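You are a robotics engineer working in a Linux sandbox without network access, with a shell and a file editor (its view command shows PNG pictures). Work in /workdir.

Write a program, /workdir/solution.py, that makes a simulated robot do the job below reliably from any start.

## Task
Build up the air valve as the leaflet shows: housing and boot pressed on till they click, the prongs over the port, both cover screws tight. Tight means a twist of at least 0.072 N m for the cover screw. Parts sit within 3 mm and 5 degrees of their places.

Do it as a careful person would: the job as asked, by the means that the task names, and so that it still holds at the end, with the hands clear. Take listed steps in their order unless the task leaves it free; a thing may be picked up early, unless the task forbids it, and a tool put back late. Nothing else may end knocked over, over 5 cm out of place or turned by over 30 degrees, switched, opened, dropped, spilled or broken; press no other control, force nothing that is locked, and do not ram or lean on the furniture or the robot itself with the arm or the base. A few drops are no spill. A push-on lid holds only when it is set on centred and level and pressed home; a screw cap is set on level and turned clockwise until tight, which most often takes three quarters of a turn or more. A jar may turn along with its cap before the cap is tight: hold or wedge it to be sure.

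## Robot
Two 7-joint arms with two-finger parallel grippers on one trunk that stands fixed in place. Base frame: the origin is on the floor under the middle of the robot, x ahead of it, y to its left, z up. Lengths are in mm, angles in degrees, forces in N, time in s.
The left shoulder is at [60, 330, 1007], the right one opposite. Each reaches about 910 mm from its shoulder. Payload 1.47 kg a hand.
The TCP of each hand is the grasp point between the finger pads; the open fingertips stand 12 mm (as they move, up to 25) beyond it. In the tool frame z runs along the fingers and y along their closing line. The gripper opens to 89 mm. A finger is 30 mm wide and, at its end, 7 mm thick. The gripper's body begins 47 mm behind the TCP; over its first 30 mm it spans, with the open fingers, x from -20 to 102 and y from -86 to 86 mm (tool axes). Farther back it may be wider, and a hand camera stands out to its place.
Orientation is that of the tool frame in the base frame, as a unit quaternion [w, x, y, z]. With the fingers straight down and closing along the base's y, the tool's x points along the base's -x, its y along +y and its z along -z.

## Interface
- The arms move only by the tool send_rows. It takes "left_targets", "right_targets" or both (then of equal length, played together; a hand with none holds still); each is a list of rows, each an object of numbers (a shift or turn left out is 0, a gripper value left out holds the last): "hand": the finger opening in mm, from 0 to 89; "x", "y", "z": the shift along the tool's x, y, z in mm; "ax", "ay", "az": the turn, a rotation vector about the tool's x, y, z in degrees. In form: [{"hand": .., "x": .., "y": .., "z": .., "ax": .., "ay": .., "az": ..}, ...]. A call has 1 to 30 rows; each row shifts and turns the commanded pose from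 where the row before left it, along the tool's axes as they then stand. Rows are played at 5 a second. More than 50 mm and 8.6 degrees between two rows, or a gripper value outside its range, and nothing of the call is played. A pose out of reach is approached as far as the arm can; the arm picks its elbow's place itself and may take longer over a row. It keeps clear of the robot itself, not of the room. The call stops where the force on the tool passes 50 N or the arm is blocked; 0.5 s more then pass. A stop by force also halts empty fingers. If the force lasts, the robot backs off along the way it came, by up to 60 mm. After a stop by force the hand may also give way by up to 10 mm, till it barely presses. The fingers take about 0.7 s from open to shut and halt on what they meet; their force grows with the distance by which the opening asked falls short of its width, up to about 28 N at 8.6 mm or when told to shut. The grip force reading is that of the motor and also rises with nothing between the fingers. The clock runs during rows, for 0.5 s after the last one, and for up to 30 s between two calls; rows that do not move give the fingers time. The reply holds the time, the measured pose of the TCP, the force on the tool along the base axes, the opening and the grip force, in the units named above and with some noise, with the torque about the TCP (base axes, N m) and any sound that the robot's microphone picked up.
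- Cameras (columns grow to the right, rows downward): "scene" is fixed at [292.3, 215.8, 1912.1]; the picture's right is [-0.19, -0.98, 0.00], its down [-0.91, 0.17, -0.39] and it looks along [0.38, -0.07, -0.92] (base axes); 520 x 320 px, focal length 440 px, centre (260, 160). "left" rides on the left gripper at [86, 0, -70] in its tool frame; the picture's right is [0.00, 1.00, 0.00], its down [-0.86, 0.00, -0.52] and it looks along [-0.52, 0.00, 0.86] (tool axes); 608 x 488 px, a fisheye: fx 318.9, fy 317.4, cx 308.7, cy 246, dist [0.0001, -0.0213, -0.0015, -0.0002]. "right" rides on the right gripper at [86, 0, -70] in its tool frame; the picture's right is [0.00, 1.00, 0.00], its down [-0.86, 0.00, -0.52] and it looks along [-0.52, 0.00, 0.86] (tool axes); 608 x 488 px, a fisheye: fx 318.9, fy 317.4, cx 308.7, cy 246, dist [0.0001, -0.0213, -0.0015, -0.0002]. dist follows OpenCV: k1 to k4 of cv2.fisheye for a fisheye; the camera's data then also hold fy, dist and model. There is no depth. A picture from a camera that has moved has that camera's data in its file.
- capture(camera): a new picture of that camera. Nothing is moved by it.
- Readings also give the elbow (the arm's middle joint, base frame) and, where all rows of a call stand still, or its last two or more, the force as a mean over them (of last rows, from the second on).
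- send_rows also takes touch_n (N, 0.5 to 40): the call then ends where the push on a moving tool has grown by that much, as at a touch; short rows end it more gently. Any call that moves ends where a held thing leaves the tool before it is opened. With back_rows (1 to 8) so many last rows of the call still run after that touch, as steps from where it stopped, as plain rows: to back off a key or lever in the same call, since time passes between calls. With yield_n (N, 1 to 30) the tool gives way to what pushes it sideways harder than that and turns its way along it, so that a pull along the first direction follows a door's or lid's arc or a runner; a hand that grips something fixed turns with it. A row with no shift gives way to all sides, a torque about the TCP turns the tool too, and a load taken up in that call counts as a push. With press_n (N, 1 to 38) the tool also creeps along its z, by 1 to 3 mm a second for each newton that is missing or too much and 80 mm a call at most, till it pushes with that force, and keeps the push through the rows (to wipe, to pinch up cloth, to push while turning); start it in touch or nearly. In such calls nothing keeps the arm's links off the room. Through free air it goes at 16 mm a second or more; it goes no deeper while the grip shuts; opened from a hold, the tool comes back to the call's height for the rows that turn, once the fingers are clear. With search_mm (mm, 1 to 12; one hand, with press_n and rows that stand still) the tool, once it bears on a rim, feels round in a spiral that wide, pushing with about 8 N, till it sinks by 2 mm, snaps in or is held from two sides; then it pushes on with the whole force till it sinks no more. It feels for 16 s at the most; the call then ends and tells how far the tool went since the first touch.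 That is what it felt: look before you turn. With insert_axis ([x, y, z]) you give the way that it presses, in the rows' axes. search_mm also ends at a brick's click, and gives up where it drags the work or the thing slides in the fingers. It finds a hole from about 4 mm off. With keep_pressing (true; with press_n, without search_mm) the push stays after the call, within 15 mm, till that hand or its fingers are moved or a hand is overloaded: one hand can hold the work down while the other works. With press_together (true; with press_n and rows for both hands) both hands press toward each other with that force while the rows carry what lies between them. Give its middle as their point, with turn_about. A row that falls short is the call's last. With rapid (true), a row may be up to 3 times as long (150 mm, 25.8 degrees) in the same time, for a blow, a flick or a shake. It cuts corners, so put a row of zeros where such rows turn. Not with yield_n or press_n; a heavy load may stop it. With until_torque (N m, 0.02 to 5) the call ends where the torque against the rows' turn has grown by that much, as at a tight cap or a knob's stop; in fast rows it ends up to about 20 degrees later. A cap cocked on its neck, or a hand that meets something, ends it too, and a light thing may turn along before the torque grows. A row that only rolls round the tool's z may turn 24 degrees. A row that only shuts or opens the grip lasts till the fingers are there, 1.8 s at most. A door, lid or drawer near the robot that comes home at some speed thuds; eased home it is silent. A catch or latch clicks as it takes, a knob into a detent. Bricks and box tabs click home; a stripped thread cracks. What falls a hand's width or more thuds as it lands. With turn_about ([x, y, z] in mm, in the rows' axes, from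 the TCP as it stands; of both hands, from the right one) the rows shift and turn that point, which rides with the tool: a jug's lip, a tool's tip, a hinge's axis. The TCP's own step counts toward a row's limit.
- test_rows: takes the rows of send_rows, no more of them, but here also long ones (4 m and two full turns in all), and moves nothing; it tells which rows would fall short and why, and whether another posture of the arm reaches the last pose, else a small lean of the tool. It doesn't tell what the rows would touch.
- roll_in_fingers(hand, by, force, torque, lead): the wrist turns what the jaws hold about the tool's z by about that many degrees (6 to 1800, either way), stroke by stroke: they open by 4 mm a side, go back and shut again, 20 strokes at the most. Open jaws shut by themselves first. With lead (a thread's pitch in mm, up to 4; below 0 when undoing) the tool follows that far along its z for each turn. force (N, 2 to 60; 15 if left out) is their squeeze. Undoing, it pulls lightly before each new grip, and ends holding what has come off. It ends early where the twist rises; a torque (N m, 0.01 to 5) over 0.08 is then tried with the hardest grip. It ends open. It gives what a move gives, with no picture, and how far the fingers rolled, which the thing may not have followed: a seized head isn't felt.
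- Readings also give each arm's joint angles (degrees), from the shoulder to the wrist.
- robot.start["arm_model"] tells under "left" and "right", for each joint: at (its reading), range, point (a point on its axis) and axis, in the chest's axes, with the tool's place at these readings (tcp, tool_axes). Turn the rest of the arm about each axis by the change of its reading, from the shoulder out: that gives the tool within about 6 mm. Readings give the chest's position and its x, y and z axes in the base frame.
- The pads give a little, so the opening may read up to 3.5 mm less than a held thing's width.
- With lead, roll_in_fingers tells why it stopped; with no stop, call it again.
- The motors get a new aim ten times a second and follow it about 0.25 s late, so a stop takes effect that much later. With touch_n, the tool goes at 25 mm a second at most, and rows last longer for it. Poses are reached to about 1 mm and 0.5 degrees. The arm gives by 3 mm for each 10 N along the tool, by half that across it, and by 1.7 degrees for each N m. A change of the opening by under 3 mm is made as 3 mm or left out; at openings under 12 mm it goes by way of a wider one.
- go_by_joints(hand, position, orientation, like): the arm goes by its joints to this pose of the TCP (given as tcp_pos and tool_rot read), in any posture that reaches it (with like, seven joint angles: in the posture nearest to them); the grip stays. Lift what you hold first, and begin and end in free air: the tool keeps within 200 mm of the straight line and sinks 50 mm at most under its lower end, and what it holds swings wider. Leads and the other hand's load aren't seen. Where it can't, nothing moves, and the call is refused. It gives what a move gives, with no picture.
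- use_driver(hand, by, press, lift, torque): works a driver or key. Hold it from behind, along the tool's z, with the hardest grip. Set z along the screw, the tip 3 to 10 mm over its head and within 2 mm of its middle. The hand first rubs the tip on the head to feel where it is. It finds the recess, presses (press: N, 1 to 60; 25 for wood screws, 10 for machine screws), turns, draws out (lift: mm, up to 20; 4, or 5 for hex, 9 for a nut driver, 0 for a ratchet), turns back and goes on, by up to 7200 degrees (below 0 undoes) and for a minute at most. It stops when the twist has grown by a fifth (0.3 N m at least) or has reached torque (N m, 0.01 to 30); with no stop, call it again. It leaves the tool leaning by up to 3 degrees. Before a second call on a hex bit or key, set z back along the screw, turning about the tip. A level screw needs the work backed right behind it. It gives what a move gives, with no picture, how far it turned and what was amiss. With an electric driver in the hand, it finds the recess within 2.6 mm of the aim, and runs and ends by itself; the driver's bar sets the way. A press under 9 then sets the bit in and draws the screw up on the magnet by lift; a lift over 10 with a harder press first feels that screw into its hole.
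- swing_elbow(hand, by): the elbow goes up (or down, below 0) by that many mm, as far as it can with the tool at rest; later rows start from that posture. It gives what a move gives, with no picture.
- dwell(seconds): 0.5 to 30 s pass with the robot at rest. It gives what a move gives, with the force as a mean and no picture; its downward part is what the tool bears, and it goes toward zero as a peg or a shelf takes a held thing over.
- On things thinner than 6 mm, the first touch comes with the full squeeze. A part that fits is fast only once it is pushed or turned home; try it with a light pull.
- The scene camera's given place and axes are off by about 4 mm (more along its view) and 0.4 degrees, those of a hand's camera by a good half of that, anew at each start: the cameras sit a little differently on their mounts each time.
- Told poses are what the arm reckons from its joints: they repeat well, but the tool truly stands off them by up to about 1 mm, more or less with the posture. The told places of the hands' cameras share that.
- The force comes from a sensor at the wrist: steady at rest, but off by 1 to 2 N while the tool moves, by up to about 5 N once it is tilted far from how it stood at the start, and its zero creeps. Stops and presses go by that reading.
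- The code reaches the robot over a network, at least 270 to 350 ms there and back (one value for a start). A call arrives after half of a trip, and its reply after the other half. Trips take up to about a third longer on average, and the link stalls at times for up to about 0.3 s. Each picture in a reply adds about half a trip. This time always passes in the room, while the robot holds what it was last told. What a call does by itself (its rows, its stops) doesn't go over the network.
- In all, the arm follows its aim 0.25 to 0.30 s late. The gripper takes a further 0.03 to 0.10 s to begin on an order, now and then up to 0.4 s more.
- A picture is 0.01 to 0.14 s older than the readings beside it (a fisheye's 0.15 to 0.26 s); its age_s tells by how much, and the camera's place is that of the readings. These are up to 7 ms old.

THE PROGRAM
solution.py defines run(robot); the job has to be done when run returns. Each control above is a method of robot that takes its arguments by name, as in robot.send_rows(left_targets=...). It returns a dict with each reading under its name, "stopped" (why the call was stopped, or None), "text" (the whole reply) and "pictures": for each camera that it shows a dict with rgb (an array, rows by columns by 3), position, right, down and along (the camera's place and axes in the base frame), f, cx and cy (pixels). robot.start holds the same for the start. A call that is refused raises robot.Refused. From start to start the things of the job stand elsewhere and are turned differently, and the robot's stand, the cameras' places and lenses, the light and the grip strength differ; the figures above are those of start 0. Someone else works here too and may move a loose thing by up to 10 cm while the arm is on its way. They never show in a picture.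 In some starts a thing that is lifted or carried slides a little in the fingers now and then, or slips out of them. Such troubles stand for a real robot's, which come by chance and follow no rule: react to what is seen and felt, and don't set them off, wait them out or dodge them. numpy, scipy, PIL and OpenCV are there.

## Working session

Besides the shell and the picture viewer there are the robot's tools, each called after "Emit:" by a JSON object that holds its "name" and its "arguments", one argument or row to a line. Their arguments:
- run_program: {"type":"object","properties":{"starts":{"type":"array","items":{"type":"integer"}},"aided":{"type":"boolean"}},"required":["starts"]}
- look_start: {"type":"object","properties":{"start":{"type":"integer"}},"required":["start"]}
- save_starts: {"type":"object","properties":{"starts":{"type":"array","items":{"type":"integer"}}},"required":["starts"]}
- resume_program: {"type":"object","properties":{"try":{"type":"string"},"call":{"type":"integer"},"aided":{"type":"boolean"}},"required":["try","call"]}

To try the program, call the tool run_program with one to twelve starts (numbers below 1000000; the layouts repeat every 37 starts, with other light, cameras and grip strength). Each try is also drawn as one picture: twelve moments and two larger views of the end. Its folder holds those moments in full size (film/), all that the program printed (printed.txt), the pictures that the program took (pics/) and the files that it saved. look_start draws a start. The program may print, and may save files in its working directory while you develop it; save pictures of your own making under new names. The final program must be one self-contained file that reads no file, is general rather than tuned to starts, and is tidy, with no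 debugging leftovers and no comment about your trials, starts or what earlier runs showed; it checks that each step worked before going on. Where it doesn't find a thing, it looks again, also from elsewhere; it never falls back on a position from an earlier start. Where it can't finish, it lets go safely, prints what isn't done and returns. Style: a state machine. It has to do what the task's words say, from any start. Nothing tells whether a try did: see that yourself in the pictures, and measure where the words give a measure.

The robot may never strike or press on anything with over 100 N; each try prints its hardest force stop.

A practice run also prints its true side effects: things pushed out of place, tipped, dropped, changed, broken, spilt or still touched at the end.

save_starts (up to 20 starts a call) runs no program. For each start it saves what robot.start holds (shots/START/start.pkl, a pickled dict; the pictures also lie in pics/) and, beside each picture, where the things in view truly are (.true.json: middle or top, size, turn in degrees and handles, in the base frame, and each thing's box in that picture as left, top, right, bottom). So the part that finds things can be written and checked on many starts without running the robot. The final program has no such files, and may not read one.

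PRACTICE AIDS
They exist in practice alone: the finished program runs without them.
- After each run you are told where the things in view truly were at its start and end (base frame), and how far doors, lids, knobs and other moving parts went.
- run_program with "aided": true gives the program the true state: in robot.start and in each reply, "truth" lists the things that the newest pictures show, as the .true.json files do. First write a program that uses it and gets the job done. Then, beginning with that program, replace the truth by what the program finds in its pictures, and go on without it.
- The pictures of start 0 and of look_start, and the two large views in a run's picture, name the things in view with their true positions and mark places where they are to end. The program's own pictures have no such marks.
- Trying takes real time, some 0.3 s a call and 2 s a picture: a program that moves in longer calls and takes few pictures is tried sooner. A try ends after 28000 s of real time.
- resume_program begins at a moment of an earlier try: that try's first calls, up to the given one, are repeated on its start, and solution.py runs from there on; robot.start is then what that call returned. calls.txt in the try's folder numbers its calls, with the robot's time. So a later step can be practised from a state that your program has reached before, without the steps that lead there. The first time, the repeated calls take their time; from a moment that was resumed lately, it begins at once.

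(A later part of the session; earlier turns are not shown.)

```bash
cd /workdir; cat src/d_arm.py
```

```text
# ------------------------------------------------------------------------------------ the arms

FINGERS_DOWN = np.diag([1.0, -1.0, -1.0])       # the camera is on the side away from the robot
UPPER_ARM, FOREARM, FOREARM_BEND, ARM_LENGTH = 297.7, 351.1, 12.75, 646.0
WRIST_BACK, WRIST_SIDE = 246.7, 76.0
ELBOW_UP = [0, -10, 0, 100, 0, 100, 0]
OPEN = 89.0
GIVE = 0.3          # mm for each newton along the tool


def dot(a, b):
    return np.sum(a * b, -1, keepdims=True)


def angles(a, b):
    return np.degrees(np.arccos(np.clip(dot(a, b)[..., 0], -1, 1)))


def tool_rotation(direction, twist):
    """Fingers along `direction`, rolled by `twist` from the posture with the camera outward."""
    return swing(-UP, direction) @ turn(twist * UP) @ FINGERS_DOWN


def twist_of(tools):
    across, along = tools[..., :3, 0], tools[..., :3, 2]
    level = across + across[..., 2:] * (along - UP) / (1.0001 - along[..., 2:])
    return np.degrees(np.arctan2(level[..., 1], level[..., 0]))


class Arm:
    """One arm with its gripper and camera. `tool` is the measured pose, `aim` the commanded one."""

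    def __init__(self, robot, name):
        self.robot, self.name = robot, name
        self.side = 1 if name == "left" else -1
        self.shoulder = (np.array(robot.start["chest position"])
                         + robot.start["arm_model"][name]["point"][1])
        self.home = pose([350, 480 * self.side, 1080], FINGERS_DOWN)
        self.mount, self.zoom = np.eye(4), 1.0      # corrections of the camera's told data
        self.dropped = False                        # since the fingers were last told to move
        self.clicked = False                        # whether a click has been heard
        self.read(robot.start)
        self.aim = self.tool

    def read(self, reply):
        w, x, y, z = reply[f"{self.name}_tool_rot"]
        self.tool = pose(reply[f"{self.name}_tcp_pos"],
                         Rotation.from_quat([x, y, z, w]).as_matrix())
        self.gap = reply[f"{self.name}_finger_gap"]
        self.force = np.array(reply[f"{self.name}_ft_force"])
        self.joints = np.array(reply[f"{self.name}_joint angles"])

    def outward(self, point):
        return unit((point - self.shoulder) * [1, 1, 0])

    def twist(self, tools):
        """The tool's roll against the posture with the camera straight outward."""
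        outward = self.outward(tools[..., :3, 3])
        return wrap(twist_of(tools) - np.degrees(np.arctan2(outward[..., 1], outward[..., 0])))

    def wrist(self, tools):
        """For tool poses: the hand's root, the wrist joint, and the forearm's direction."""
        along, back = tools[..., :3, 2], tools[..., :3, 3] - WRIST_BACK * tools[..., :3, 2]
        side = -self.outward(back)
        for _ in range(3):
            wrist = back + WRIST_SIDE * side
            stretch = np.linalg.norm(wrist - self.shoulder, axis=-1, keepdims=True)
            cosine = (stretch ** 2 + FOREARM ** 2 - UPPER_ARM ** 2) / (2 * stretch * FOREARM)
            pitch = (np.arcsin((wrist - self.shoulder)[..., 2:] / stretch)
                     - np.arccos(np.clip(cosine, -1, 1)) - np.radians(FOREARM_BEND))
            forearm = np.cos(pitch) * self.outward(wrist) + np.sin(pitch) * UP
            side = -unit(forearm - dot(forearm, along) * along)
        return back, wrist, forearm

    def posture(self, tools):
        """For tool poses: how much farther the arm could stretch, and its three wrist angles."""
        along, (_, wrist, forearm) = tools[..., :3, 2], self.wrist(tools)
        ahead = unit(forearm - dot(forearm, along) * along)
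        below = forearm[..., 2:] * self.outward(wrist) - dot(forearm, self.outward(wrist)) * UP
        return (ARM_LENGTH - np.linalg.norm(wrist - self.shoulder, axis=-1),
                angles(unit(along - dot(along, forearm) * forearm), below),
                angles(forearm, along), angles(tools[..., :3, 0], ahead))

    def effort(self, tools):
        """How awkward tool poses are for this arm; infinite where it cannot take them."""
        slack, roll, bend, spin = self.posture(tools)
        possible = ((slack > 1) & (roll < 130) & (bend > 18) & (bend < 150) & (spin < 158)
                    & (abs(self.twist(tools)) < 162))
        effort = ((spin / 130) ** 2 + (roll / 110) ** 2 + np.clip(1 - slack / 12, 0, 1)
                  + np.clip(2 - bend / 18, 0, 1) + (angles(tools[..., :3, 2], -UP) / 50) ** 2)
        return np.where(possible, effort, np.inf)

    def effort_of_lift(self, tools, by):
        """The effort at these poses or that much higher, whichever is the greater."""
        lift = np.array([np.zeros((4, 4)), pose(by * UP) - np.eye(4)])
        return self.effort(tools + lift[:, None]).max(0)

    def leaned(self, tool, slack=0.0):
        """The pose, leaned outward about the fingertips as far as the arm's length asks."""
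        tips = apply(tool, [0, 0, 25])
        axis = np.cross(self.outward(tips), UP)
        for lean in range(70):
            candidate = turned(tool, lean * axis, tips)
            if self.posture(candidate)[0] >= slack:
                return candidate
        raise Trouble("a place is out of reach")

    def path(self, start, goal, step):
        """Poses from the start to the goal, on a way that keeps the last joint off its stop."""
        first, last = (np.r_[end[:3, 3], turn_of(swing(-UP, end[:3, 2])),
                             bearing(self.outward(end[:3, 3])) + self.twist(end)]
                       for end in (start, goal))
        change = last - first
        count = max(np.linalg.norm(change[:3]) / step,
                    (np.linalg.norm(change[3:6]) + abs(change[6])) / 8)
        return [pose(between[:3], tool_rotation(turn(between[3:6]) @ -UP, between[6]))
                for between in np.linspace(first, last, int(np.ceil(count)) + 1)[1:-1]] + [goal]

    def play(self, poses, gap=None, gap_at=0, **options):
        """Runs through the poses; returns why the arm stopped early, or None."""
        rows, ends, last = [], [], self.aim
        for index, goal in enumerate(poses):
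            change = inverse(last) @ goal
            most_turn = 23.9 if np.allclose(change[:, 2:], np.eye(4)[:, 2:], atol=1e-9) else 8.5
            count = int(max(np.linalg.norm(change[:3, 3]) / 49,
                            np.linalg.norm(turn_of(change)) / most_turn)) + 1
            for left in range(count, 0, -1):
                change = inverse(last) @ goal
                shift, rotation = change[:3, 3] / left, turn_of(change) / left
                rows.append(dict(zip(("x", "y", "z", "ax", "ay", "az"),
                                     map(float, (*shift, *rotation)))))
                last = last @ pose(shift, turn(rotation))
                ends.append(last)
                if gap is not None and index == gap_at and left == count:
                    rows[-1]["hand"] = float(np.clip(gap, 0, OPEN))
        for first in range(0, len(rows), 30):
            reply = self.robot.send_rows(**{f"{self.name}_targets": rows[first:first + 30]},
                                         **options)
            self.read(reply)
            self.dropped = (self.dropped and gap is None) or "left the tool" in reply["text"]
            self.clicked |= any(sound in reply["text"] for sound in ("snap", "click"))
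            self.aim = ends[first:first + 30][-1]
            drift = inverse(self.aim) @ self.tool
            if reply["stopped"] or "press_n" in options or np.linalg.norm(drift[:3, 3]) > 3:
                self.aim = self.tool
            elif len(rows) > 1:
                self.aim = self.aim @ pose(0.25 * drift[:3, 3], turn(0.25 * turn_of(drift)))
            if reply["stopped"]:
                return reply["stopped"]
        return None

    def move(self, *goals, gap=None):
        """Moves through free air; the fingers take the opening on the way to the second goal."""
        legs = [[self.leaned(tool, -2.0) for tool in self.path(start, goal, 40)]
                for start, goal in zip([self.aim, *goals], goals)]
        poses = [tool for leg in legs for tool in (*leg, leg[-1])][:-1]
        stopped = self.play(poses, gap, len(legs[0]) if len(legs) > 1 else 0)
        if stopped:
            raise Trouble(f"the {self.name} hand was stopped: {stopped}")
        if np.linalg.norm(self.tool[:3, 3] - poses[-1][:3, 3]) > 6:
            raise Trouble(f"the {self.name} hand fell short")

    def steady(self, goal, tolerance=0.35):
        """Comes down on the goal again till the hand stands exactly over it."""
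        for _ in range(4):
            if np.linalg.norm((goal - self.tool)[:2, 3]) < tolerance:
                return
            self.move(raised(goal, 4), goal)

    def feel(self, goal, force=2.5, step=4.0):
        """Moves slowly towards the goal; tells whether something was touched on the way."""
        return bool(self.play(self.path(self.aim, goal, step), touch_n=force))

    def grip(self, gap):
        self.play([self.aim], gap)
        return self.gap

    def roll(self, by, step=23.0, **options):
        """Turns the hand about its own axis; returns why it stopped early, or None."""
        return self.play([self.aim @ pose(rotation=turn(share * UP))
                          for share in span(0, by, step)[1:]], **options)

    def roll_to(self, spin, **options):
        """Turns the hand about its own axis till the last joint stands that far off its middle."""
        return self.roll(spin + self.side * self.joints[6], **options)

    def rise(self, by, step=20.0):
        """Goes straight up, whatever becomes of its load; it leans where the arm is too short."""
        top, stopped = self.aim[2, 3] + by, None
        for _ in range(2):
            stopped = self.play([self.leaned(raised(self.aim, height), -2.0)
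                                 for height in span(0, top - self.aim[2, 3], step)[1:]])
            if not (stopped and self.dropped):
                break
        if stopped:
            raise Trouble(f"the {self.name} hand was stopped: {stopped}")

    def level_off(self, height, tolerance=0.2):
        """Brings the TCP to this height, more exactly than a single move does."""
        for _ in range(8):
            if abs(height - self.tool[2, 3]) < tolerance:
                return
            self.play([raised(self.aim, height - self.tool[2, 3])])

    def push(self, force, **options):
        """Pushes straight down, then eases off; returns the height that the TCP has reached."""
        self.play([self.aim] * 8, press_n=force, insert_axis=(-self.aim[2, :3]).tolist(), **options)
        height = self.tool[2, 3]
        self.play([raised(self.aim, GIVE * force)])
        self.aim = self.tool
        return height

    def park(self, place):
        """Goes to a free place by the joints, with the elbow up and all joints off their stops."""
        x, y, z, w = Rotation.from_matrix(place[:3, :3]).as_quat()
        try:
            self.read(self.robot.go_by_joints(hand=self.name, position=place[:3, 3].tolist(),
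                                              orientation=[w, x, y, z], like=ELBOW_UP))
        except self.robot.Refused:
            return False
        self.aim = self.tool
        return True

    def untangle(self):
        """Takes up a plain posture again where the joints of the upper arm have crept round."""
        if abs(self.joints[[0, 2]]).max() > 100:
            self.rise(max(1080 - self.aim[2, 3], 0), step=40)
            self.park(pose([540, 330 * self.side, 1100], FINGERS_DOWN))

    def look(self):
        self.play([self.aim])
        return View(self.robot.capture(camera=self.name)["pictures"][self.name], self)
```

```bash
cd /workdir; sed -n 1,330p src/h_job.py
```

```text
# ------------------------------------------------------------------------------------- the job

SEARCH_ORDER = ({"screwdriver"}, {"piston housing"}, {"top cover"}, {"valve piston"},
                {"fibre gasket"}, {"piston spring"}, {"inlet spring"}, {"thrust ring"},
                {"inlet poppet", "rubber buffer", "dust boot"}, {"plunger", "cover screw"})
GUIDES = {"piston spring": ["piston housing"], "valve piston": ["piston housing"],
          "rubber buffer": ["valve piston"], "thrust ring": ["valve piston"],
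          "top cover": ["piston housing"], "cover screw": ["piston housing", "top cover"],
          "plunger": ["top cover"], "dust boot": ["top cover"]}      # what each part goes into


def joint_merit(things, sightings):
    """How well the sightings explain things that look alike; no two can be in one place."""
    seen = [(apply(sighting.place, thing.shape.centre), thing.shape.profile[:, 0].max())
            for thing, sighting in zip(things, sightings) if sighting.place is not None]
    clash = any(np.linalg.norm((a - b)[:2]) < 0.8 * (radius_a + radius_b) + 3
                for (a, radius_a), (b, radius_b) in itertools.combinations(seen, 2))
    return -1.0 if clash else sum(sighting.merit for sighting in sightings)


class Scene:
    """What is known of the bench."""

    def __init__(self, valve):
        self.valve = pose(valve[:3, 3], turn(bearing(valve[:3, 0]) * UP))
        self.board = self.valve @ inverse(FLANGE_ON_BOARD)
        self.board[2, 3] = BOARD_TOP
        self.parts = parts_in_order()
        self.things = [*self.parts, screwdriver()]
        self.cloth = self.leaflet = np.zeros((0, 3))

    def named(self, name):
        return next(part for part in self.parts if part.name == name)

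    def due(self):
        """The part whose turn it is. Screws that the valve would shut in are moved first."""
        screws = [part for part in self.parts if part.shape is SCREW]
        first = []
        if all(screw.fitted for screw in screws):
            first = [screw for screw in screws if not screw.fast]
        elif not self.named("piston housing").fitted:
            first = [screw for screw in screws if screw.setbacks < 8 and self.behind_valve(screw)]
        return next(iter(first + [part for part in self.parts if not part.fitted]), None)

    def behind_valve(self, part):
        if part.place is None:
            return False
        x, y, _ = apply(inverse(self.valve) @ part.place, part.shape.centre)
        return x > 45 and abs(y) < (125 if x < 110 else 75)

    def assembly(self):
        """The valve as far as it is built, as (shape, pose)."""
        return [(BODY, self.valve)] + [(p.shape, p.place) for p in self.parts if p.fitted]

    def fixed(self):
        solids = [(BOARD, self.board), *self.assembly()]
        return [apply(place, shape.skin) for shape, place in solids] + [self.leaflet]

    def loose(self, but=None):
        return [thing for thing in self.things
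                if thing.place is not None and not thing.fitted and thing is not but]

    def relief(self, but=None):
        return Relief(self.board, [*self.fixed(), self.cloth, *(t.cloud for t in self.loose(but))])

    def finder(self, part, views, leave_out=()):
        fixed = self.fixed()
        return Finder(part, views, Relief(self.board, fixed),
                      fixed[1:] + [t.cloud for t in self.loose(part) if t not in leave_out])

    def rivals(self, part):
        """The parts that could be taken for this one."""
        return [other for other in self.parts
                if not other.fitted and other.shape is not part.shape
                and set(other.colours) & set(part.colours)
                and 0.45 < other.shape.radius / part.shape.radius < 2.2]

    def seat(self, part):
        """The part's pose in the finished valve, lined up with the parts that it goes into."""
        seat = self.valve @ pose(part.seat)
        guides = [self.named(name) for name in GUIDES.get(part.name, ())]
        if guides:
            tops = [apply(g.place, [*part.seat[:2], g.shape.height]) for g in guides]
            seat[:2, 3] = np.mean(tops, 0)[:2]
            if not guides[0].shape.round:
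                seat[:3, :3] = turn(bearing(guides[0].place[:3, 0]) * UP)
        return seat

    def unlike(self, part, view):
        """A mask of the view, without those pieces of the valve that have the part's colours."""
        mask, alike = view.open.copy(), [(BODY, self.valve)] * ("steel" in part.colours)
        alike += [(p.shape, p.place) for p in self.parts if p.fitted and p.colours == part.colours]
        for shape, place in alike:
            skin = apply(place, shape.skin)
            cover_up(view, mask, skin[view.unhidden(skin, self.assembly())])
        return mask

    def on_valve(self, part, views):
        """The pose of a part at or near its seat; None if it is not seen there."""
        def attempt(guess, doubt):
            place, support = fit(part.shape, guess, views, doubt, self.assembly())
            sharpness = borne_out(support) / part.sharpness
            share = colour_share(part, place, views, masks, self.assembly())
            return min(sharpness, 1.25) * share / np.sqrt(part.solidity), sharpness, place

        seat, masks = self.seat(part), [self.unlike(part, view) for view in views]
        merit, sharpness, place = attempt(seat, (2, 2, 2, 3, 3, 3))
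        if sharpness < 0.8 or merit < 0.45:
            guesses = [seat @ pose(height * UP, stance) for height in span(-4, part.lead_in - 4, 7)
                       for stance in stances(part.shape, (0, 15, 30), [0], 60)]
            guesses += resting_guesses(part, views, masks, Relief(self.board, self.fixed()),
                                       seat[:3, 3])
            merit, _, place = max([(1.25 * merit, sharpness, place)]
                                  + [attempt(guess, (4, 4, 4, 8, 8, 8)) for guess in guesses],
                                  key=lambda found: found[0])
        return place if merit > 0.4 else None

    def is_seated(self, part):
        """Whether the part was seen at its seat; springs have more play than the rest."""
        offset = inverse(self.seat(part)) @ part.place
        play = 1.7 if part.coiled else 1.0
        unpressed = part.leeway if part.press and not part.fast else 0.0
        return (np.linalg.norm(offset[:2, 3]) < 3 * play and tilt_of(offset) < 6.5 * play
                and offset[2, 3] < 2.5 * play + unpressed)

    def search(self, views):
        """Finds all loose things roughly, the most distinct ones first."""
        xs, ys = (self.board[i, 3] + np.arange(*BENCH[2 * i:2 * i + 2], 2.5) for i in (0, 1))
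        self.leaflet = apply(find_leaflet(views, self.board), LEAFLET_STAND)
        for thing in self.loose():
            thing.place = None
        for names in SEARCH_ORDER:
            group = [thing for thing in self.things if thing.name in names and not thing.fitted]
            choices = [self.finder(thing, views).search(xs, ys, 1 + (thing.shape is SCREW))
                       for thing in group]
            best = max(itertools.product(*choices), key=functools.partial(joint_merit, group))
            for thing, sighting in zip(group, best):
                thing.place = sighting.place
        blue = mosaic(views, [view.colours["blue"] for view in views], xs, ys, TABLE_TOP + 20)
        blue = cv2.morphologyEx(np.uint8(blue > 0.5), cv2.MORPH_OPEN, disc(4))
        cloth = lattice(xs, ys, [TABLE_TOP + 50])[blue.ravel() > 0]
        self.cloth = cloth[np.linalg.norm((cloth - self.valve[:3, 3])[:, :2], axis=1) > 200]


def overview(eye):
    """The tool's pose with its camera at the eye, looking about straight down."""
    rotation = tool_rotation(turn([0, -18, 0]) @ -UP, 0)
    return pose(eye - rotation @ CAMERA_PLACE, rotation)


class State(Enum):
    ORIENT = auto()
    SURVEY = auto()
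    LOCATE = auto()
    DRAG = auto()
    PICK = auto()
    PUT_DOWN = auto()
    AIM = auto()
    SEAT = auto()
    PRESS = auto()
    VERIFY = auto()
    TIGHTEN = auto()
    RECOVER = auto()
    FINISH = auto()
    DONE = auto()


class Groping:
    """Where a seat may still be, as the odds of small level offsets from where it was seen."""

    def __init__(self, closing):
        self.offsets = lattice(*[span(-5, 5, 0.25)] * 2, [0])
        along = unit(np.cross(closing, UP))     # a part's place is less sure along the pads
        spread = np.square(self.offsets @ closing / 0.7) + np.square(self.offsets @ along / 1.1)
        self.odds, self.highest = (1 + spread / 4) ** -3, -np.inf

    @property
    def best(self):
        return self.offsets[self.odds.argmax()]

    def missed(self, offset):
        """Notes a try that stopped too high; if it went deeper than others, the seat is near."""
        distance = np.linalg.norm((self.offsets - offset)[:, :2], axis=1)
        self.odds *= 1 - 0.97 * np.exp(-0.5 * (distance / 0.75) ** 4)
        if offset[2] < self.highest - 2.8:
            self.odds *= np.exp(-0.5 * (distance / 1.2) ** 2) + 0.02
        self.highest = max(self.highest, offset[2])


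class Job:
    """The state machine: each state is a method that returns the next state."""

    MOST_SETBACKS = 14          # for one part
    TIGHT = 0.08                # N m at the wrist; a little more than the screws need

    def __init__(self, robot):
        self.robot = robot
        self.arms = [Arm(robot, "left"), Arm(robot, "right")]
        self.arm = self.arms[0]     # the one at work; the other stays aside
        self.scene = self.part = None
        self.views = []             # the last close looks at the part
        self.plan = None            # only while the part is held
        self.orientings = self.surveys = 0

    def run(self):
        state = State.ORIENT
        while state is not State.DONE:
            try:
                state = getattr(self, state.name.lower())()
            except (Trouble, self.robot.Refused) as trouble:
                print(f"{state.name}: {trouble}")
                state = State.RECOVER

    def next_state(self):
        """Takes up the part whose turn it is."""
        if self.scene is None:
            return State.ORIENT if self.orientings < 4 else State.FINISH
        self.part = self.scene.due()
        if self.part is None or self.part.setbacks > self.MOST_SETBACKS:
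            return State.FINISH
        if self.part.fitted:
            return State.TIGHTEN
        if self.part.place is None:
            return State.SURVEY
        reach = np.linalg.norm((self.part.place - self.scene.valve)[:2, 3])
        return State.VERIFY if reach < 65 and self.part.place[2, 3] > 800 else State.LOCATE

    # What several states share

    def planner(self):
        return Planner(self.part, self.scene.seat(self.part), self.scene.relief(self.part),
                       self.arms)

    def nearest_arm(self, point):
        return min(self.arms, key=lambda arm: np.linalg.norm(arm.shoulder - point)
                   - 40 * (arm is self.arm))

    def travel(self, arm, goal, gap=None):
        """Takes the arm, with what it holds, to the goal; the other one goes aside first."""
        relief = self.scene.relief(self.part if self.plan else None)
        load = apply(self.plan.hold, self.part.shape.skin[::3]) if self.plan else np.zeros((0, 3))
        if arm is not self.arm:
            self.travel(self.arm, self.arm.home)
            self.arm = arm
        arm.untangle()
        goal, opening = arm.leaned(goal, -1), arm.gap if gap is None else gap
        up, over = route(arm, relief, goal, opening, load)
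        if relief.clearance(goal, np.vstack(hand_points(round(opening))), 8) > 0:
            arm.move(up, over, goal, gap=gap)
            return
        arm.move(up, over, gap=gap)
        if arm.feel(goal, 6, step=5):
            raise Trouble(f"the {arm.name} hand met something on its way down")

    def inspect(self, arm, cloud):
        """Close views of the top of a cloud of points; more of them after setbacks."""
        top, views = cloud[cloud[:, 2] >= np.percentile(cloud[:, 2], 50)], []
        for tool in lookouts(arm, self.scene.relief(), top[::1 + len(top) // 60],
                             2 + min(self.part.setbacks // 2, 2)):
            self.travel(arm, tool, OPEN)
            views.append(classify(arm.look(), self.scene.board))
        if not views:
            raise Trouble("there is no place to look from")
        return views

    def check_hold(self):
        """Makes sure that the part is in the fingers; returns by how much it has moved there."""
        plan, part, hold, shown = self.plan, self.part, self.plan.hold, 1.0
        if isinstance(plan.site, Site):
            hold, shown = pose_in_hand(part.shape, hold, self.arm.look(), not part.coiled)
            self.arm.dropped |= plan.site.ask > 0 and shown < 0.05
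        if not plan.holding:
            raise Trouble(f"the {part.name} is not in the fingers")
        self.plan = replace(plan, hold=hold)
        if shown < 0.45 * part.sharpness:
            return np.inf
        return np.linalg.norm(apply(hold - plan.hold, part.shape.skin), axis=1).max()

    def let_go(self):
        """Opens the fingers as far as there is room and lifts them clear of the part."""
        arm, part, relief = self.arm, self.part, self.scene.relief(self.part)
        width = max(arm.gap, self.plan.site.width if isinstance(self.plan.site, Site) else 0)
        roomy = [gap for gap in (width + 9, width + 6)
                 if relief.clearance(arm.tool, hand_points(round(gap))[0], 1) > -1]
        part.place, self.plan = arm.tool @ self.plan.hold, None
        arm.grip(max(*roomy, width + 4, 14))
        arm.rise(10, step=5)
        arm.rise(max(5, part.cloud[:, 2].max() + 12 - lowest_finger(arm.aim, arm.gap)))

    # The states

    def orient(self):
        """Finds the board and the valve body, and calibrates the cameras on the body's flange."""
        self.orientings += 1
        for arm in [arm for arm in self.arms if not arm.park(arm.home)]:
            arm.park(arm.home)
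        views = []
        for arm in self.arms:
            arm.mount, arm.zoom = np.eye(4), 1.0
            arm.move(overview([630 - 30 * self.orientings, 180 * arm.side, 1180]), gap=OPEN)
            views.append(classify(arm.look(), pose([620, 30, BOARD_TOP])))
            arm.move(arm.home)
        board = fit(BOARD, find_board(views), views, (8, 8, 0.3, 0.05, 0.05, 2))[0]
        flange, views = pose([*board[:2, 3], BOARD_TOP], board) @ FLANGE_ON_BOARD, []
        for arm in self.arms:
            outward = arm.outward(flange[:3, 3])
            for distance, lean, twist in ((70, 0, -90), (70, 0, 0), (70, 0, 90), (80, 25, 0)):
                along = turn(lean * np.cross(outward, UP)) @ -UP
                arm.move(arm.leaned(pose(flange[:3, 3] - distance * along,
                                         tool_rotation(along, bearing(outward) + twist)), 3))
                views.append(arm.look())
            arm.move(raised(arm.aim, 60), arm.home)
        flange, support = calibrate(FLANGE, flange, views)
        if borne_out(support) < 0.3:
            raise Trouble("the valve body was not found")
        self.scene = Scene(flange)
        return self.next_state()

    def survey(self):
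        """Looks over the whole bench, each time from somewhat other places."""
        shift, views = 30 * min(self.surveys, 1) * heading(140 * self.surveys), []
        self.surveys += 1
        for arm in sorted(self.arms, key=lambda arm: arm is not self.arm):
            for x, y in ((-90, 60), (90, 100), (90, 300), (-90, 300)):
                eye = apply(self.scene.board, [x, y * arm.side, 315]) + shift
                self.travel(arm, arm.leaned(overview(eye), 3), OPEN)
                views.append(classify(arm.look(), self.scene.board))
        self.scene.search(views)
        if self.part.place is None and self.part is self.scene.due():
```

```bash
cd /workdir; sed -n 330,660p src/h_job.py
```

```text
        if self.part.place is None and self.part is self.scene.due():
            print(f"The {self.part.name} was not seen on the bench.")
            self.part.ruled_out.clear()
            self.part.setbacks += 1
            return State.VERIFY
        return self.next_state()

    def locate(self):
        """Looks closely at the part; if it is not where it was, looks round that place."""
        scene, part = self.scene, self.part
        spot = apply(part.place, part.shape.centre)
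        self.views = self.inspect(self.nearest_arm(spot), part.cloud)
        finder = scene.finder(part, self.views)
        sighting = finder.examine(spot, 4)
        centre = apply(sighting.place, part.shape.centre)
        if np.linalg.norm((centre - spot)[:2]) > 8:
            sighting = max(sighting, finder.examine(centre, 4), key=lambda found: found.merit)
        for rival in scene.rivals(part):
            other = scene.finder(rival, self.views, [part]).examine(spot)
            if other.convincing and other.merit > sighting.merit + 0.3:
                print(f"What was taken for the {part.name} is the {rival.name}.")
                elsewhere = rival.place is not None and np.linalg.norm(
                    (rival.place - other.place)[:2, 3]) > 25
                part.place, rival.place = rival.place if elsewhere else None, other.place
                break
        else:
            if sighting.convincing:
                part.place = sighting.place
                return State.PICK
            print(f"The {part.name} is not where it was.")
            sighting = finder.search(*(spot[:2, None] + np.arange(-125, 125, 2.5)))[0]
            part.place = sighting.place if sighting.convincing else None
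        if part.setbacks % 2:
            part.ruled_out.append(spot)
        part.setbacks += 1
        return self.next_state()

    def drag(self):
        """Draws a screw out from behind the valve, where the fingers cannot close on it."""
        screw, planner = self.part, self.planner()
        (_, stroke), arm = min(((planner.drag(arm, self.scene.relief()), arm) for arm in self.arms),
                               key=lambda option: option[0][0])
        if len(stroke) < 2:
            screw.setbacks += 3
            raise Trouble("a screw is out of the fingers' reach")
        self.travel(arm, raised(stroke[0], 20), 0)
        arm.move(raised(stroke[0], 12))
        arm.steady(raised(stroke[0], 12), 0.6)
        arm.feel(raised(stroke[0], -5), 3, step=2)
        start = arm.tool
        stroke = [start] + [raised(tool, (start - stroke[0])[2, 3]) for tool in stroke[1:]]
        arm.play([tool for ends in itertools.pairwise(stroke) for tool in arm.path(*ends, 4)],
                 touch_n=12)
        screw.place = shifted(screw.place, (arm.tool - start)[:3, 3] * [0.8, 0.8, 0])
        screw.setbacks += 1
        arm.rise(25)
        return State.LOCATE

    def pick(self):
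        """Takes the part, after a last look from just above it."""
        part, planner = self.part, self.planner()
        in_turn = part is next(other for other in self.scene.parts if not other.fitted)
        plan = planner.plan() if in_turn else planner.relay()
        if not plan and part.shape is SCREW and self.scene.behind_valve(part):
            return State.DRAG
        if not plan:
            part.setbacks += 3
            raise Trouble(f"no way was found to take the {part.name}")
        arm, closing = plan.arm, plan.pick[:3, 1]
        if self.views[0].arm is not arm:
            self.views = self.inspect(arm, part.cloud)
        depth = part.cloud[:, 2].max() - lowest_finger(plan.pick, plan.opening)
        back = (depth + 4) * unit(UP - closing * closing[2])
        self.travel(arm, shifted(plan.pick, back + 12 * UP), plan.opening)
        view, doubt = classify(arm.look(), self.scene.board), (2, 2, 0.1, 0.5, 0.5, 2)
        part.shunned.append(plan.pick)
        if self.scene.finder(part, [view]).refine(part.place, doubt).sharpness < 0.45:
            raise Trouble(f"the {part.name} is no longer seen under the hand")
        place = self.scene.finder(part, [*self.views, view]).refine(part.place, doubt).place
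        grasp, part.place = place @ inverse(part.place) @ plan.pick, place

        arm.move(shifted(grasp, back))
        arm.steady(shifted(grasp, back), 0.6)
        grasp = self.reach_down(grasp, planner.relief)
        error = inverse(arm.tool) @ grasp
        error = pose(error[:3, 3] * [1, 0, 1], turn(turn_of(error) * [0, 1, 0]))
        arm.grip(plan.site.ask or (plan.site.width - 14 if plan.site.width > 30 else 0))
        if not plan.holding:
            arm.grip(plan.opening)
            raise Trouble(f"the fingers did not close well on the {part.name}")
        self.plan = replace(plan, pick=arm.tool, hold=error @ plan.hold)
        arm.rise(8, step=4)
        arm.rise(22)
        swayed = self.check_hold() > 6
        part.shunned.pop()
        return State.AIM if plan.final and not (swayed and part.setbacks < 6) else State.PUT_DOWN

    def reach_down(self, grasp, relief):
        """Lowers the open fingers round the part and returns where they belong.

        Where the fingertips come close to the bench, they take their height from a touch on it.
        """
        arm = self.arm
        room = relief.clearance(grasp, hand_points(round(arm.gap))[0], -1)
        if not arm.feel(raised(grasp, -room - 2.5) if room < 2.5 else grasp, 3, step=2.5):
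            return grasp if room >= 2.5 else arm.tool
        excess = (arm.tool - grasp)[2, 3] + (room if room < 2.5 else 0)
        if excess > 2.6:
            raise Trouble(f"the fingers met something on the way to the {self.part.name}")
        closing_sink = max(tip_length(self.part.sites[0].width) - tip_length(arm.gap), 0)
        if self.part.shape.height > 3:
            arm.rise(max(room if room < 2.5 else 0.7, closing_sink + 0.4))
        elif closing_sink > 1:      # a flat part is only caught with the tips on the bench
            arm.rise(closing_sink - 0.7)
        return raised(grasp, excess if room < 2.5 else 0)

    def put_down(self):
        """Sets the part on a free spot, or back where it was, to take it anew."""
        plan = self.plan
        if plan.final:
            plan = self.planner().to_rest(plan) or replace(plan, goal=plan.pick @ plan.hold)
        self.plan = replace(plan, final=False)
        self.travel(self.arm, raised(plan.target, 14))
        self.check_hold()
        self.arm.feel(raised(self.plan.target, -4), step=2)
        self.let_go()
        self.part.shunned.clear()
        self.part.setbacks += 1
        return self.next_state()

    def aim(self):
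        """Brings the part over its seat, allowing for the way it sits in the fingers."""
        planner, near = self.planner(), self.plan.target
        for _ in range(4):
            plan = planner.to_seat(self.plan, near)
            if not plan:
                break
            self.plan, near = plan, plan.target
            above = self.arm.leaned(raised(plan.target, self.part.lead_in + 4), -1)
            if np.linalg.norm((above - self.arm.aim)[:3, 3]) < 2:
                return State.SEAT
            self.travel(self.arm, above)
            if self.check_hold() > 6 and self.part.setbacks < 6:
                break
        print(f"The {self.part.name} has shifted in the fingers.")
        return State.PUT_DOWN

    def seat(self):
        """Lowers the part by touch; where it stops too high, tries a little to each side."""
        arm, part = self.arm, self.part
        groping, height = Groping(self.plan.target[:3, 1]), part.lead_in + 1
        if part.shape is SCREW:     # the cover beside the hole tells where the screw's tip is
            rim = COVER_TOP - part.seat[2]
            offset = self.lower(5.5 * unit([*part.seat[:2], 0]), height)
            error = np.clip(offset[2] - rim, -3, 3)
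            self.plan = replace(self.plan, goal=raised(self.plan.goal, error))
            groping.missed([*offset[:2], rim])
            arm.rise(4)
        plan, arm.clicked = self.plan, False
        for _ in range(4):
            for _ in range(1 if part.snug else 6):
                offset = self.lower(groping.best, height)
                if offset[2] < part.leeway:
                    part.fast = arm.clicked and part.press is not None
                    self.let_go()
                    return State.VERIFY
                groping.missed(offset)
                height = max(min(part.lead_in + 1, offset[2] + 7), offset[2] + 4)
                arm.rise(height - offset[2])
            if self.check_hold() > 2.5:
                part.setbacks += 1
                return State.AIM
            self.plan = plan
        raise Trouble(f"the {part.name} would not go in")

    def lower(self, aside, height):
        """Comes down beside the goal; returns the part's offset from the goal where it stops."""
        arm, part, plan = self.arm, self.part, self.plan

        def offset():
            return (arm.tool @ plan.hold - plan.goal)[:3, 3]

        target = shifted(plan.target, aside)
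        arm.move(raised(target, height))
        arm.steady(raised(target, height))
        arm.feel(raised(target, -2.5), step=2)
        if part.snug and offset()[2] > part.leeway and plan.holding:
            arm.push(8, search_mm=3)
        elif 0 < offset()[2] - part.leeway < 1.5:
            arm.feel(raised(target, -2.5), 3.5, step=1)
        if not plan.holding:
            raise Trouble(f"the {part.name} left the fingers")
        return offset()

    def verify(self):
        """Looks whether the part sits where it belongs; one that does not is taken again."""
        scene, part = self.scene, self.part
        part.place = seat = scene.seat(part)
        self.views = self.inspect(self.nearest_arm(seat[:3, 3]) if part.setbacks % 2 else self.arm,
                                  part.cloud)
        part.place = scene.on_valve(part, self.views)
        if part.fast and (part.place is None or not scene.is_seated(part)):
            part.place = seat
        if part.place is None or not scene.is_seated(part):
            print(f"The {part.name} is not on its seat.")
            part.setbacks += 1
            lost = part.place is None or part.setbacks > self.MOST_SETBACKS
            return self.next_state() if lost else State.PICK
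        if part.press and not part.fast and part.presses < 3:
            return State.PRESS
        if not part.shape.round:
            level = pose(part.place[:3, 3], turn(bearing(part.place[:3, 0]) * UP))
            part.place = fit(part.shape, level, self.views, (2, 2, 1, 0.02, 0.02, 3),
                             scene.assembly())[0]
        part.fitted = True
        return self.next_state()

    def press(self):
        """Presses the part on with the fingertips till it clicks."""
        part = self.part
        part.presses += 1
        arm, tool = self.planner().press()
        self.travel(arm, raised(tool, 22), part.press.width)
        arm.move(raised(tool, 14))
        arm.steady(raised(tool, 14))
        arm.clicked = False
        arm.feel(raised(tool, -5), 3, step=2)
        for force in (20, 27, 34):
            arm.push(force)
            part.fast = arm.clicked
            if part.fast:
                break
        arm.rise(28)
        return State.VERIFY

    def tighten(self):
        """Turns a screw down between the pads, stroke by stroke, till it stands the full twist.

        The fingertips hover just over the cover: on it they would rub, and any higher they
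        would lose the low head.
        """
        screw = self.part
        head = np.append(self.scene.seat(screw)[:2, 3], self.scene.valve[2, 3] + COVER_TOP)
        arm = min(self.arms, key=lambda arm: np.linalg.norm(arm.shoulder - head))
        tool = arm.leaned(pose(head + tip_length(15) * UP, tool_rotation(-UP, 90)))
        screw.fitted = False        # after a trouble it is looked at anew
        self.travel(arm, raised(tool, 25), 15)
        arm.move(raised(tool, 14))
        arm.steady(raised(tool, 14))
        arm.feel(raised(tool, -3), step=2)
        cover = arm.push(4)
        for hover in [1.4] * 6 + [0.55] * 10:
            arm.level_off(cover + hover + 0.3, 0.6)
            arm.roll_to(-140)
            arm.level_off(cover + hover)
            screw.fast = self.stroke(cover)
            if screw.fast or np.linalg.norm((arm.tool - tool)[:2, 3]) > 5:
                break
        arm.rise(22)
        arm.roll_to(0)
        if not screw.fast:
            screw.setbacks += 3
            raise Trouble("a screw does not get tight")
        screw.fitted = True
        return self.next_state()

    def stroke(self, cover):
        """Turns the screw on; tells whether it stood the full twist with the pads off the cover.

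        If it did, it gets what the pads can still give before they slip.
        """
        arm = self.arm
        stood = arm.grip(0) > 5 and "torque" in (arm.roll(20, 2, until_torque=self.TIGHT) or "")
        tight = stood and arm.tool[2, 3] > cover + 0.25
        if tight:
            arm.roll(30, 2)
        elif not stood:
            arm.roll_to(140, until_torque=0.2)
        arm.grip(14)
        return tight

    def recover(self):
        """Gets the hand clear after a trouble; what it still holds is then put down."""
        arm, part = self.arm, self.part
        if part:
            part.setbacks += 1
        if self.plan and not self.plan.holding:
            part.place, self.plan = arm.tool @ self.plan.hold, None
            fall = self.scene.relief(part).clearance(part.place, part.shape.skin, 0)
            part.place = raised(part.place, -fall)
        elif part and not self.plan and not part.fitted and part.setbacks % 5 == 4:
            part.place = None       # what was taken for it may be something else
        with contextlib.suppress(Trouble, self.robot.Refused):
            if not self.plan and arm.gap < 14:
                arm.grip(14)
            arm.aim = arm.tool
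            arm.rise(40, step=10)
        if self.plan and part.setbacks <= self.MOST_SETBACKS + 2:
            self.plan = replace(self.plan, final=True)
            return State.PUT_DOWN
        return self.next_state()

    def finish(self):
        """Takes the hands clear and tells what, if anything, is not done."""
        with contextlib.suppress(Trouble, self.robot.Refused):
            if self.plan:
                self.arm.feel(raised(self.arm.aim, TABLE_TOP - self.arm.aim[2, 3]))
                self.let_go()
            if self.scene:
                self.travel(self.arm, self.arm.home, OPEN)
        parts = self.scene.parts if self.scene else parts_in_order()
        undone = [f"fit the {part.name}" for part in parts if not part.fitted]
        undone += [f"{'press home' if part.press else 'tighten'} the {part.name}" for part in parts
                   if (part.press or part.shape is SCREW) and not part.fast]
        print("Not done: " + ", ".join(undone) if undone else "The valve is built up.")
        return State.DONE


def run(robot):
    Job(robot).run()
```

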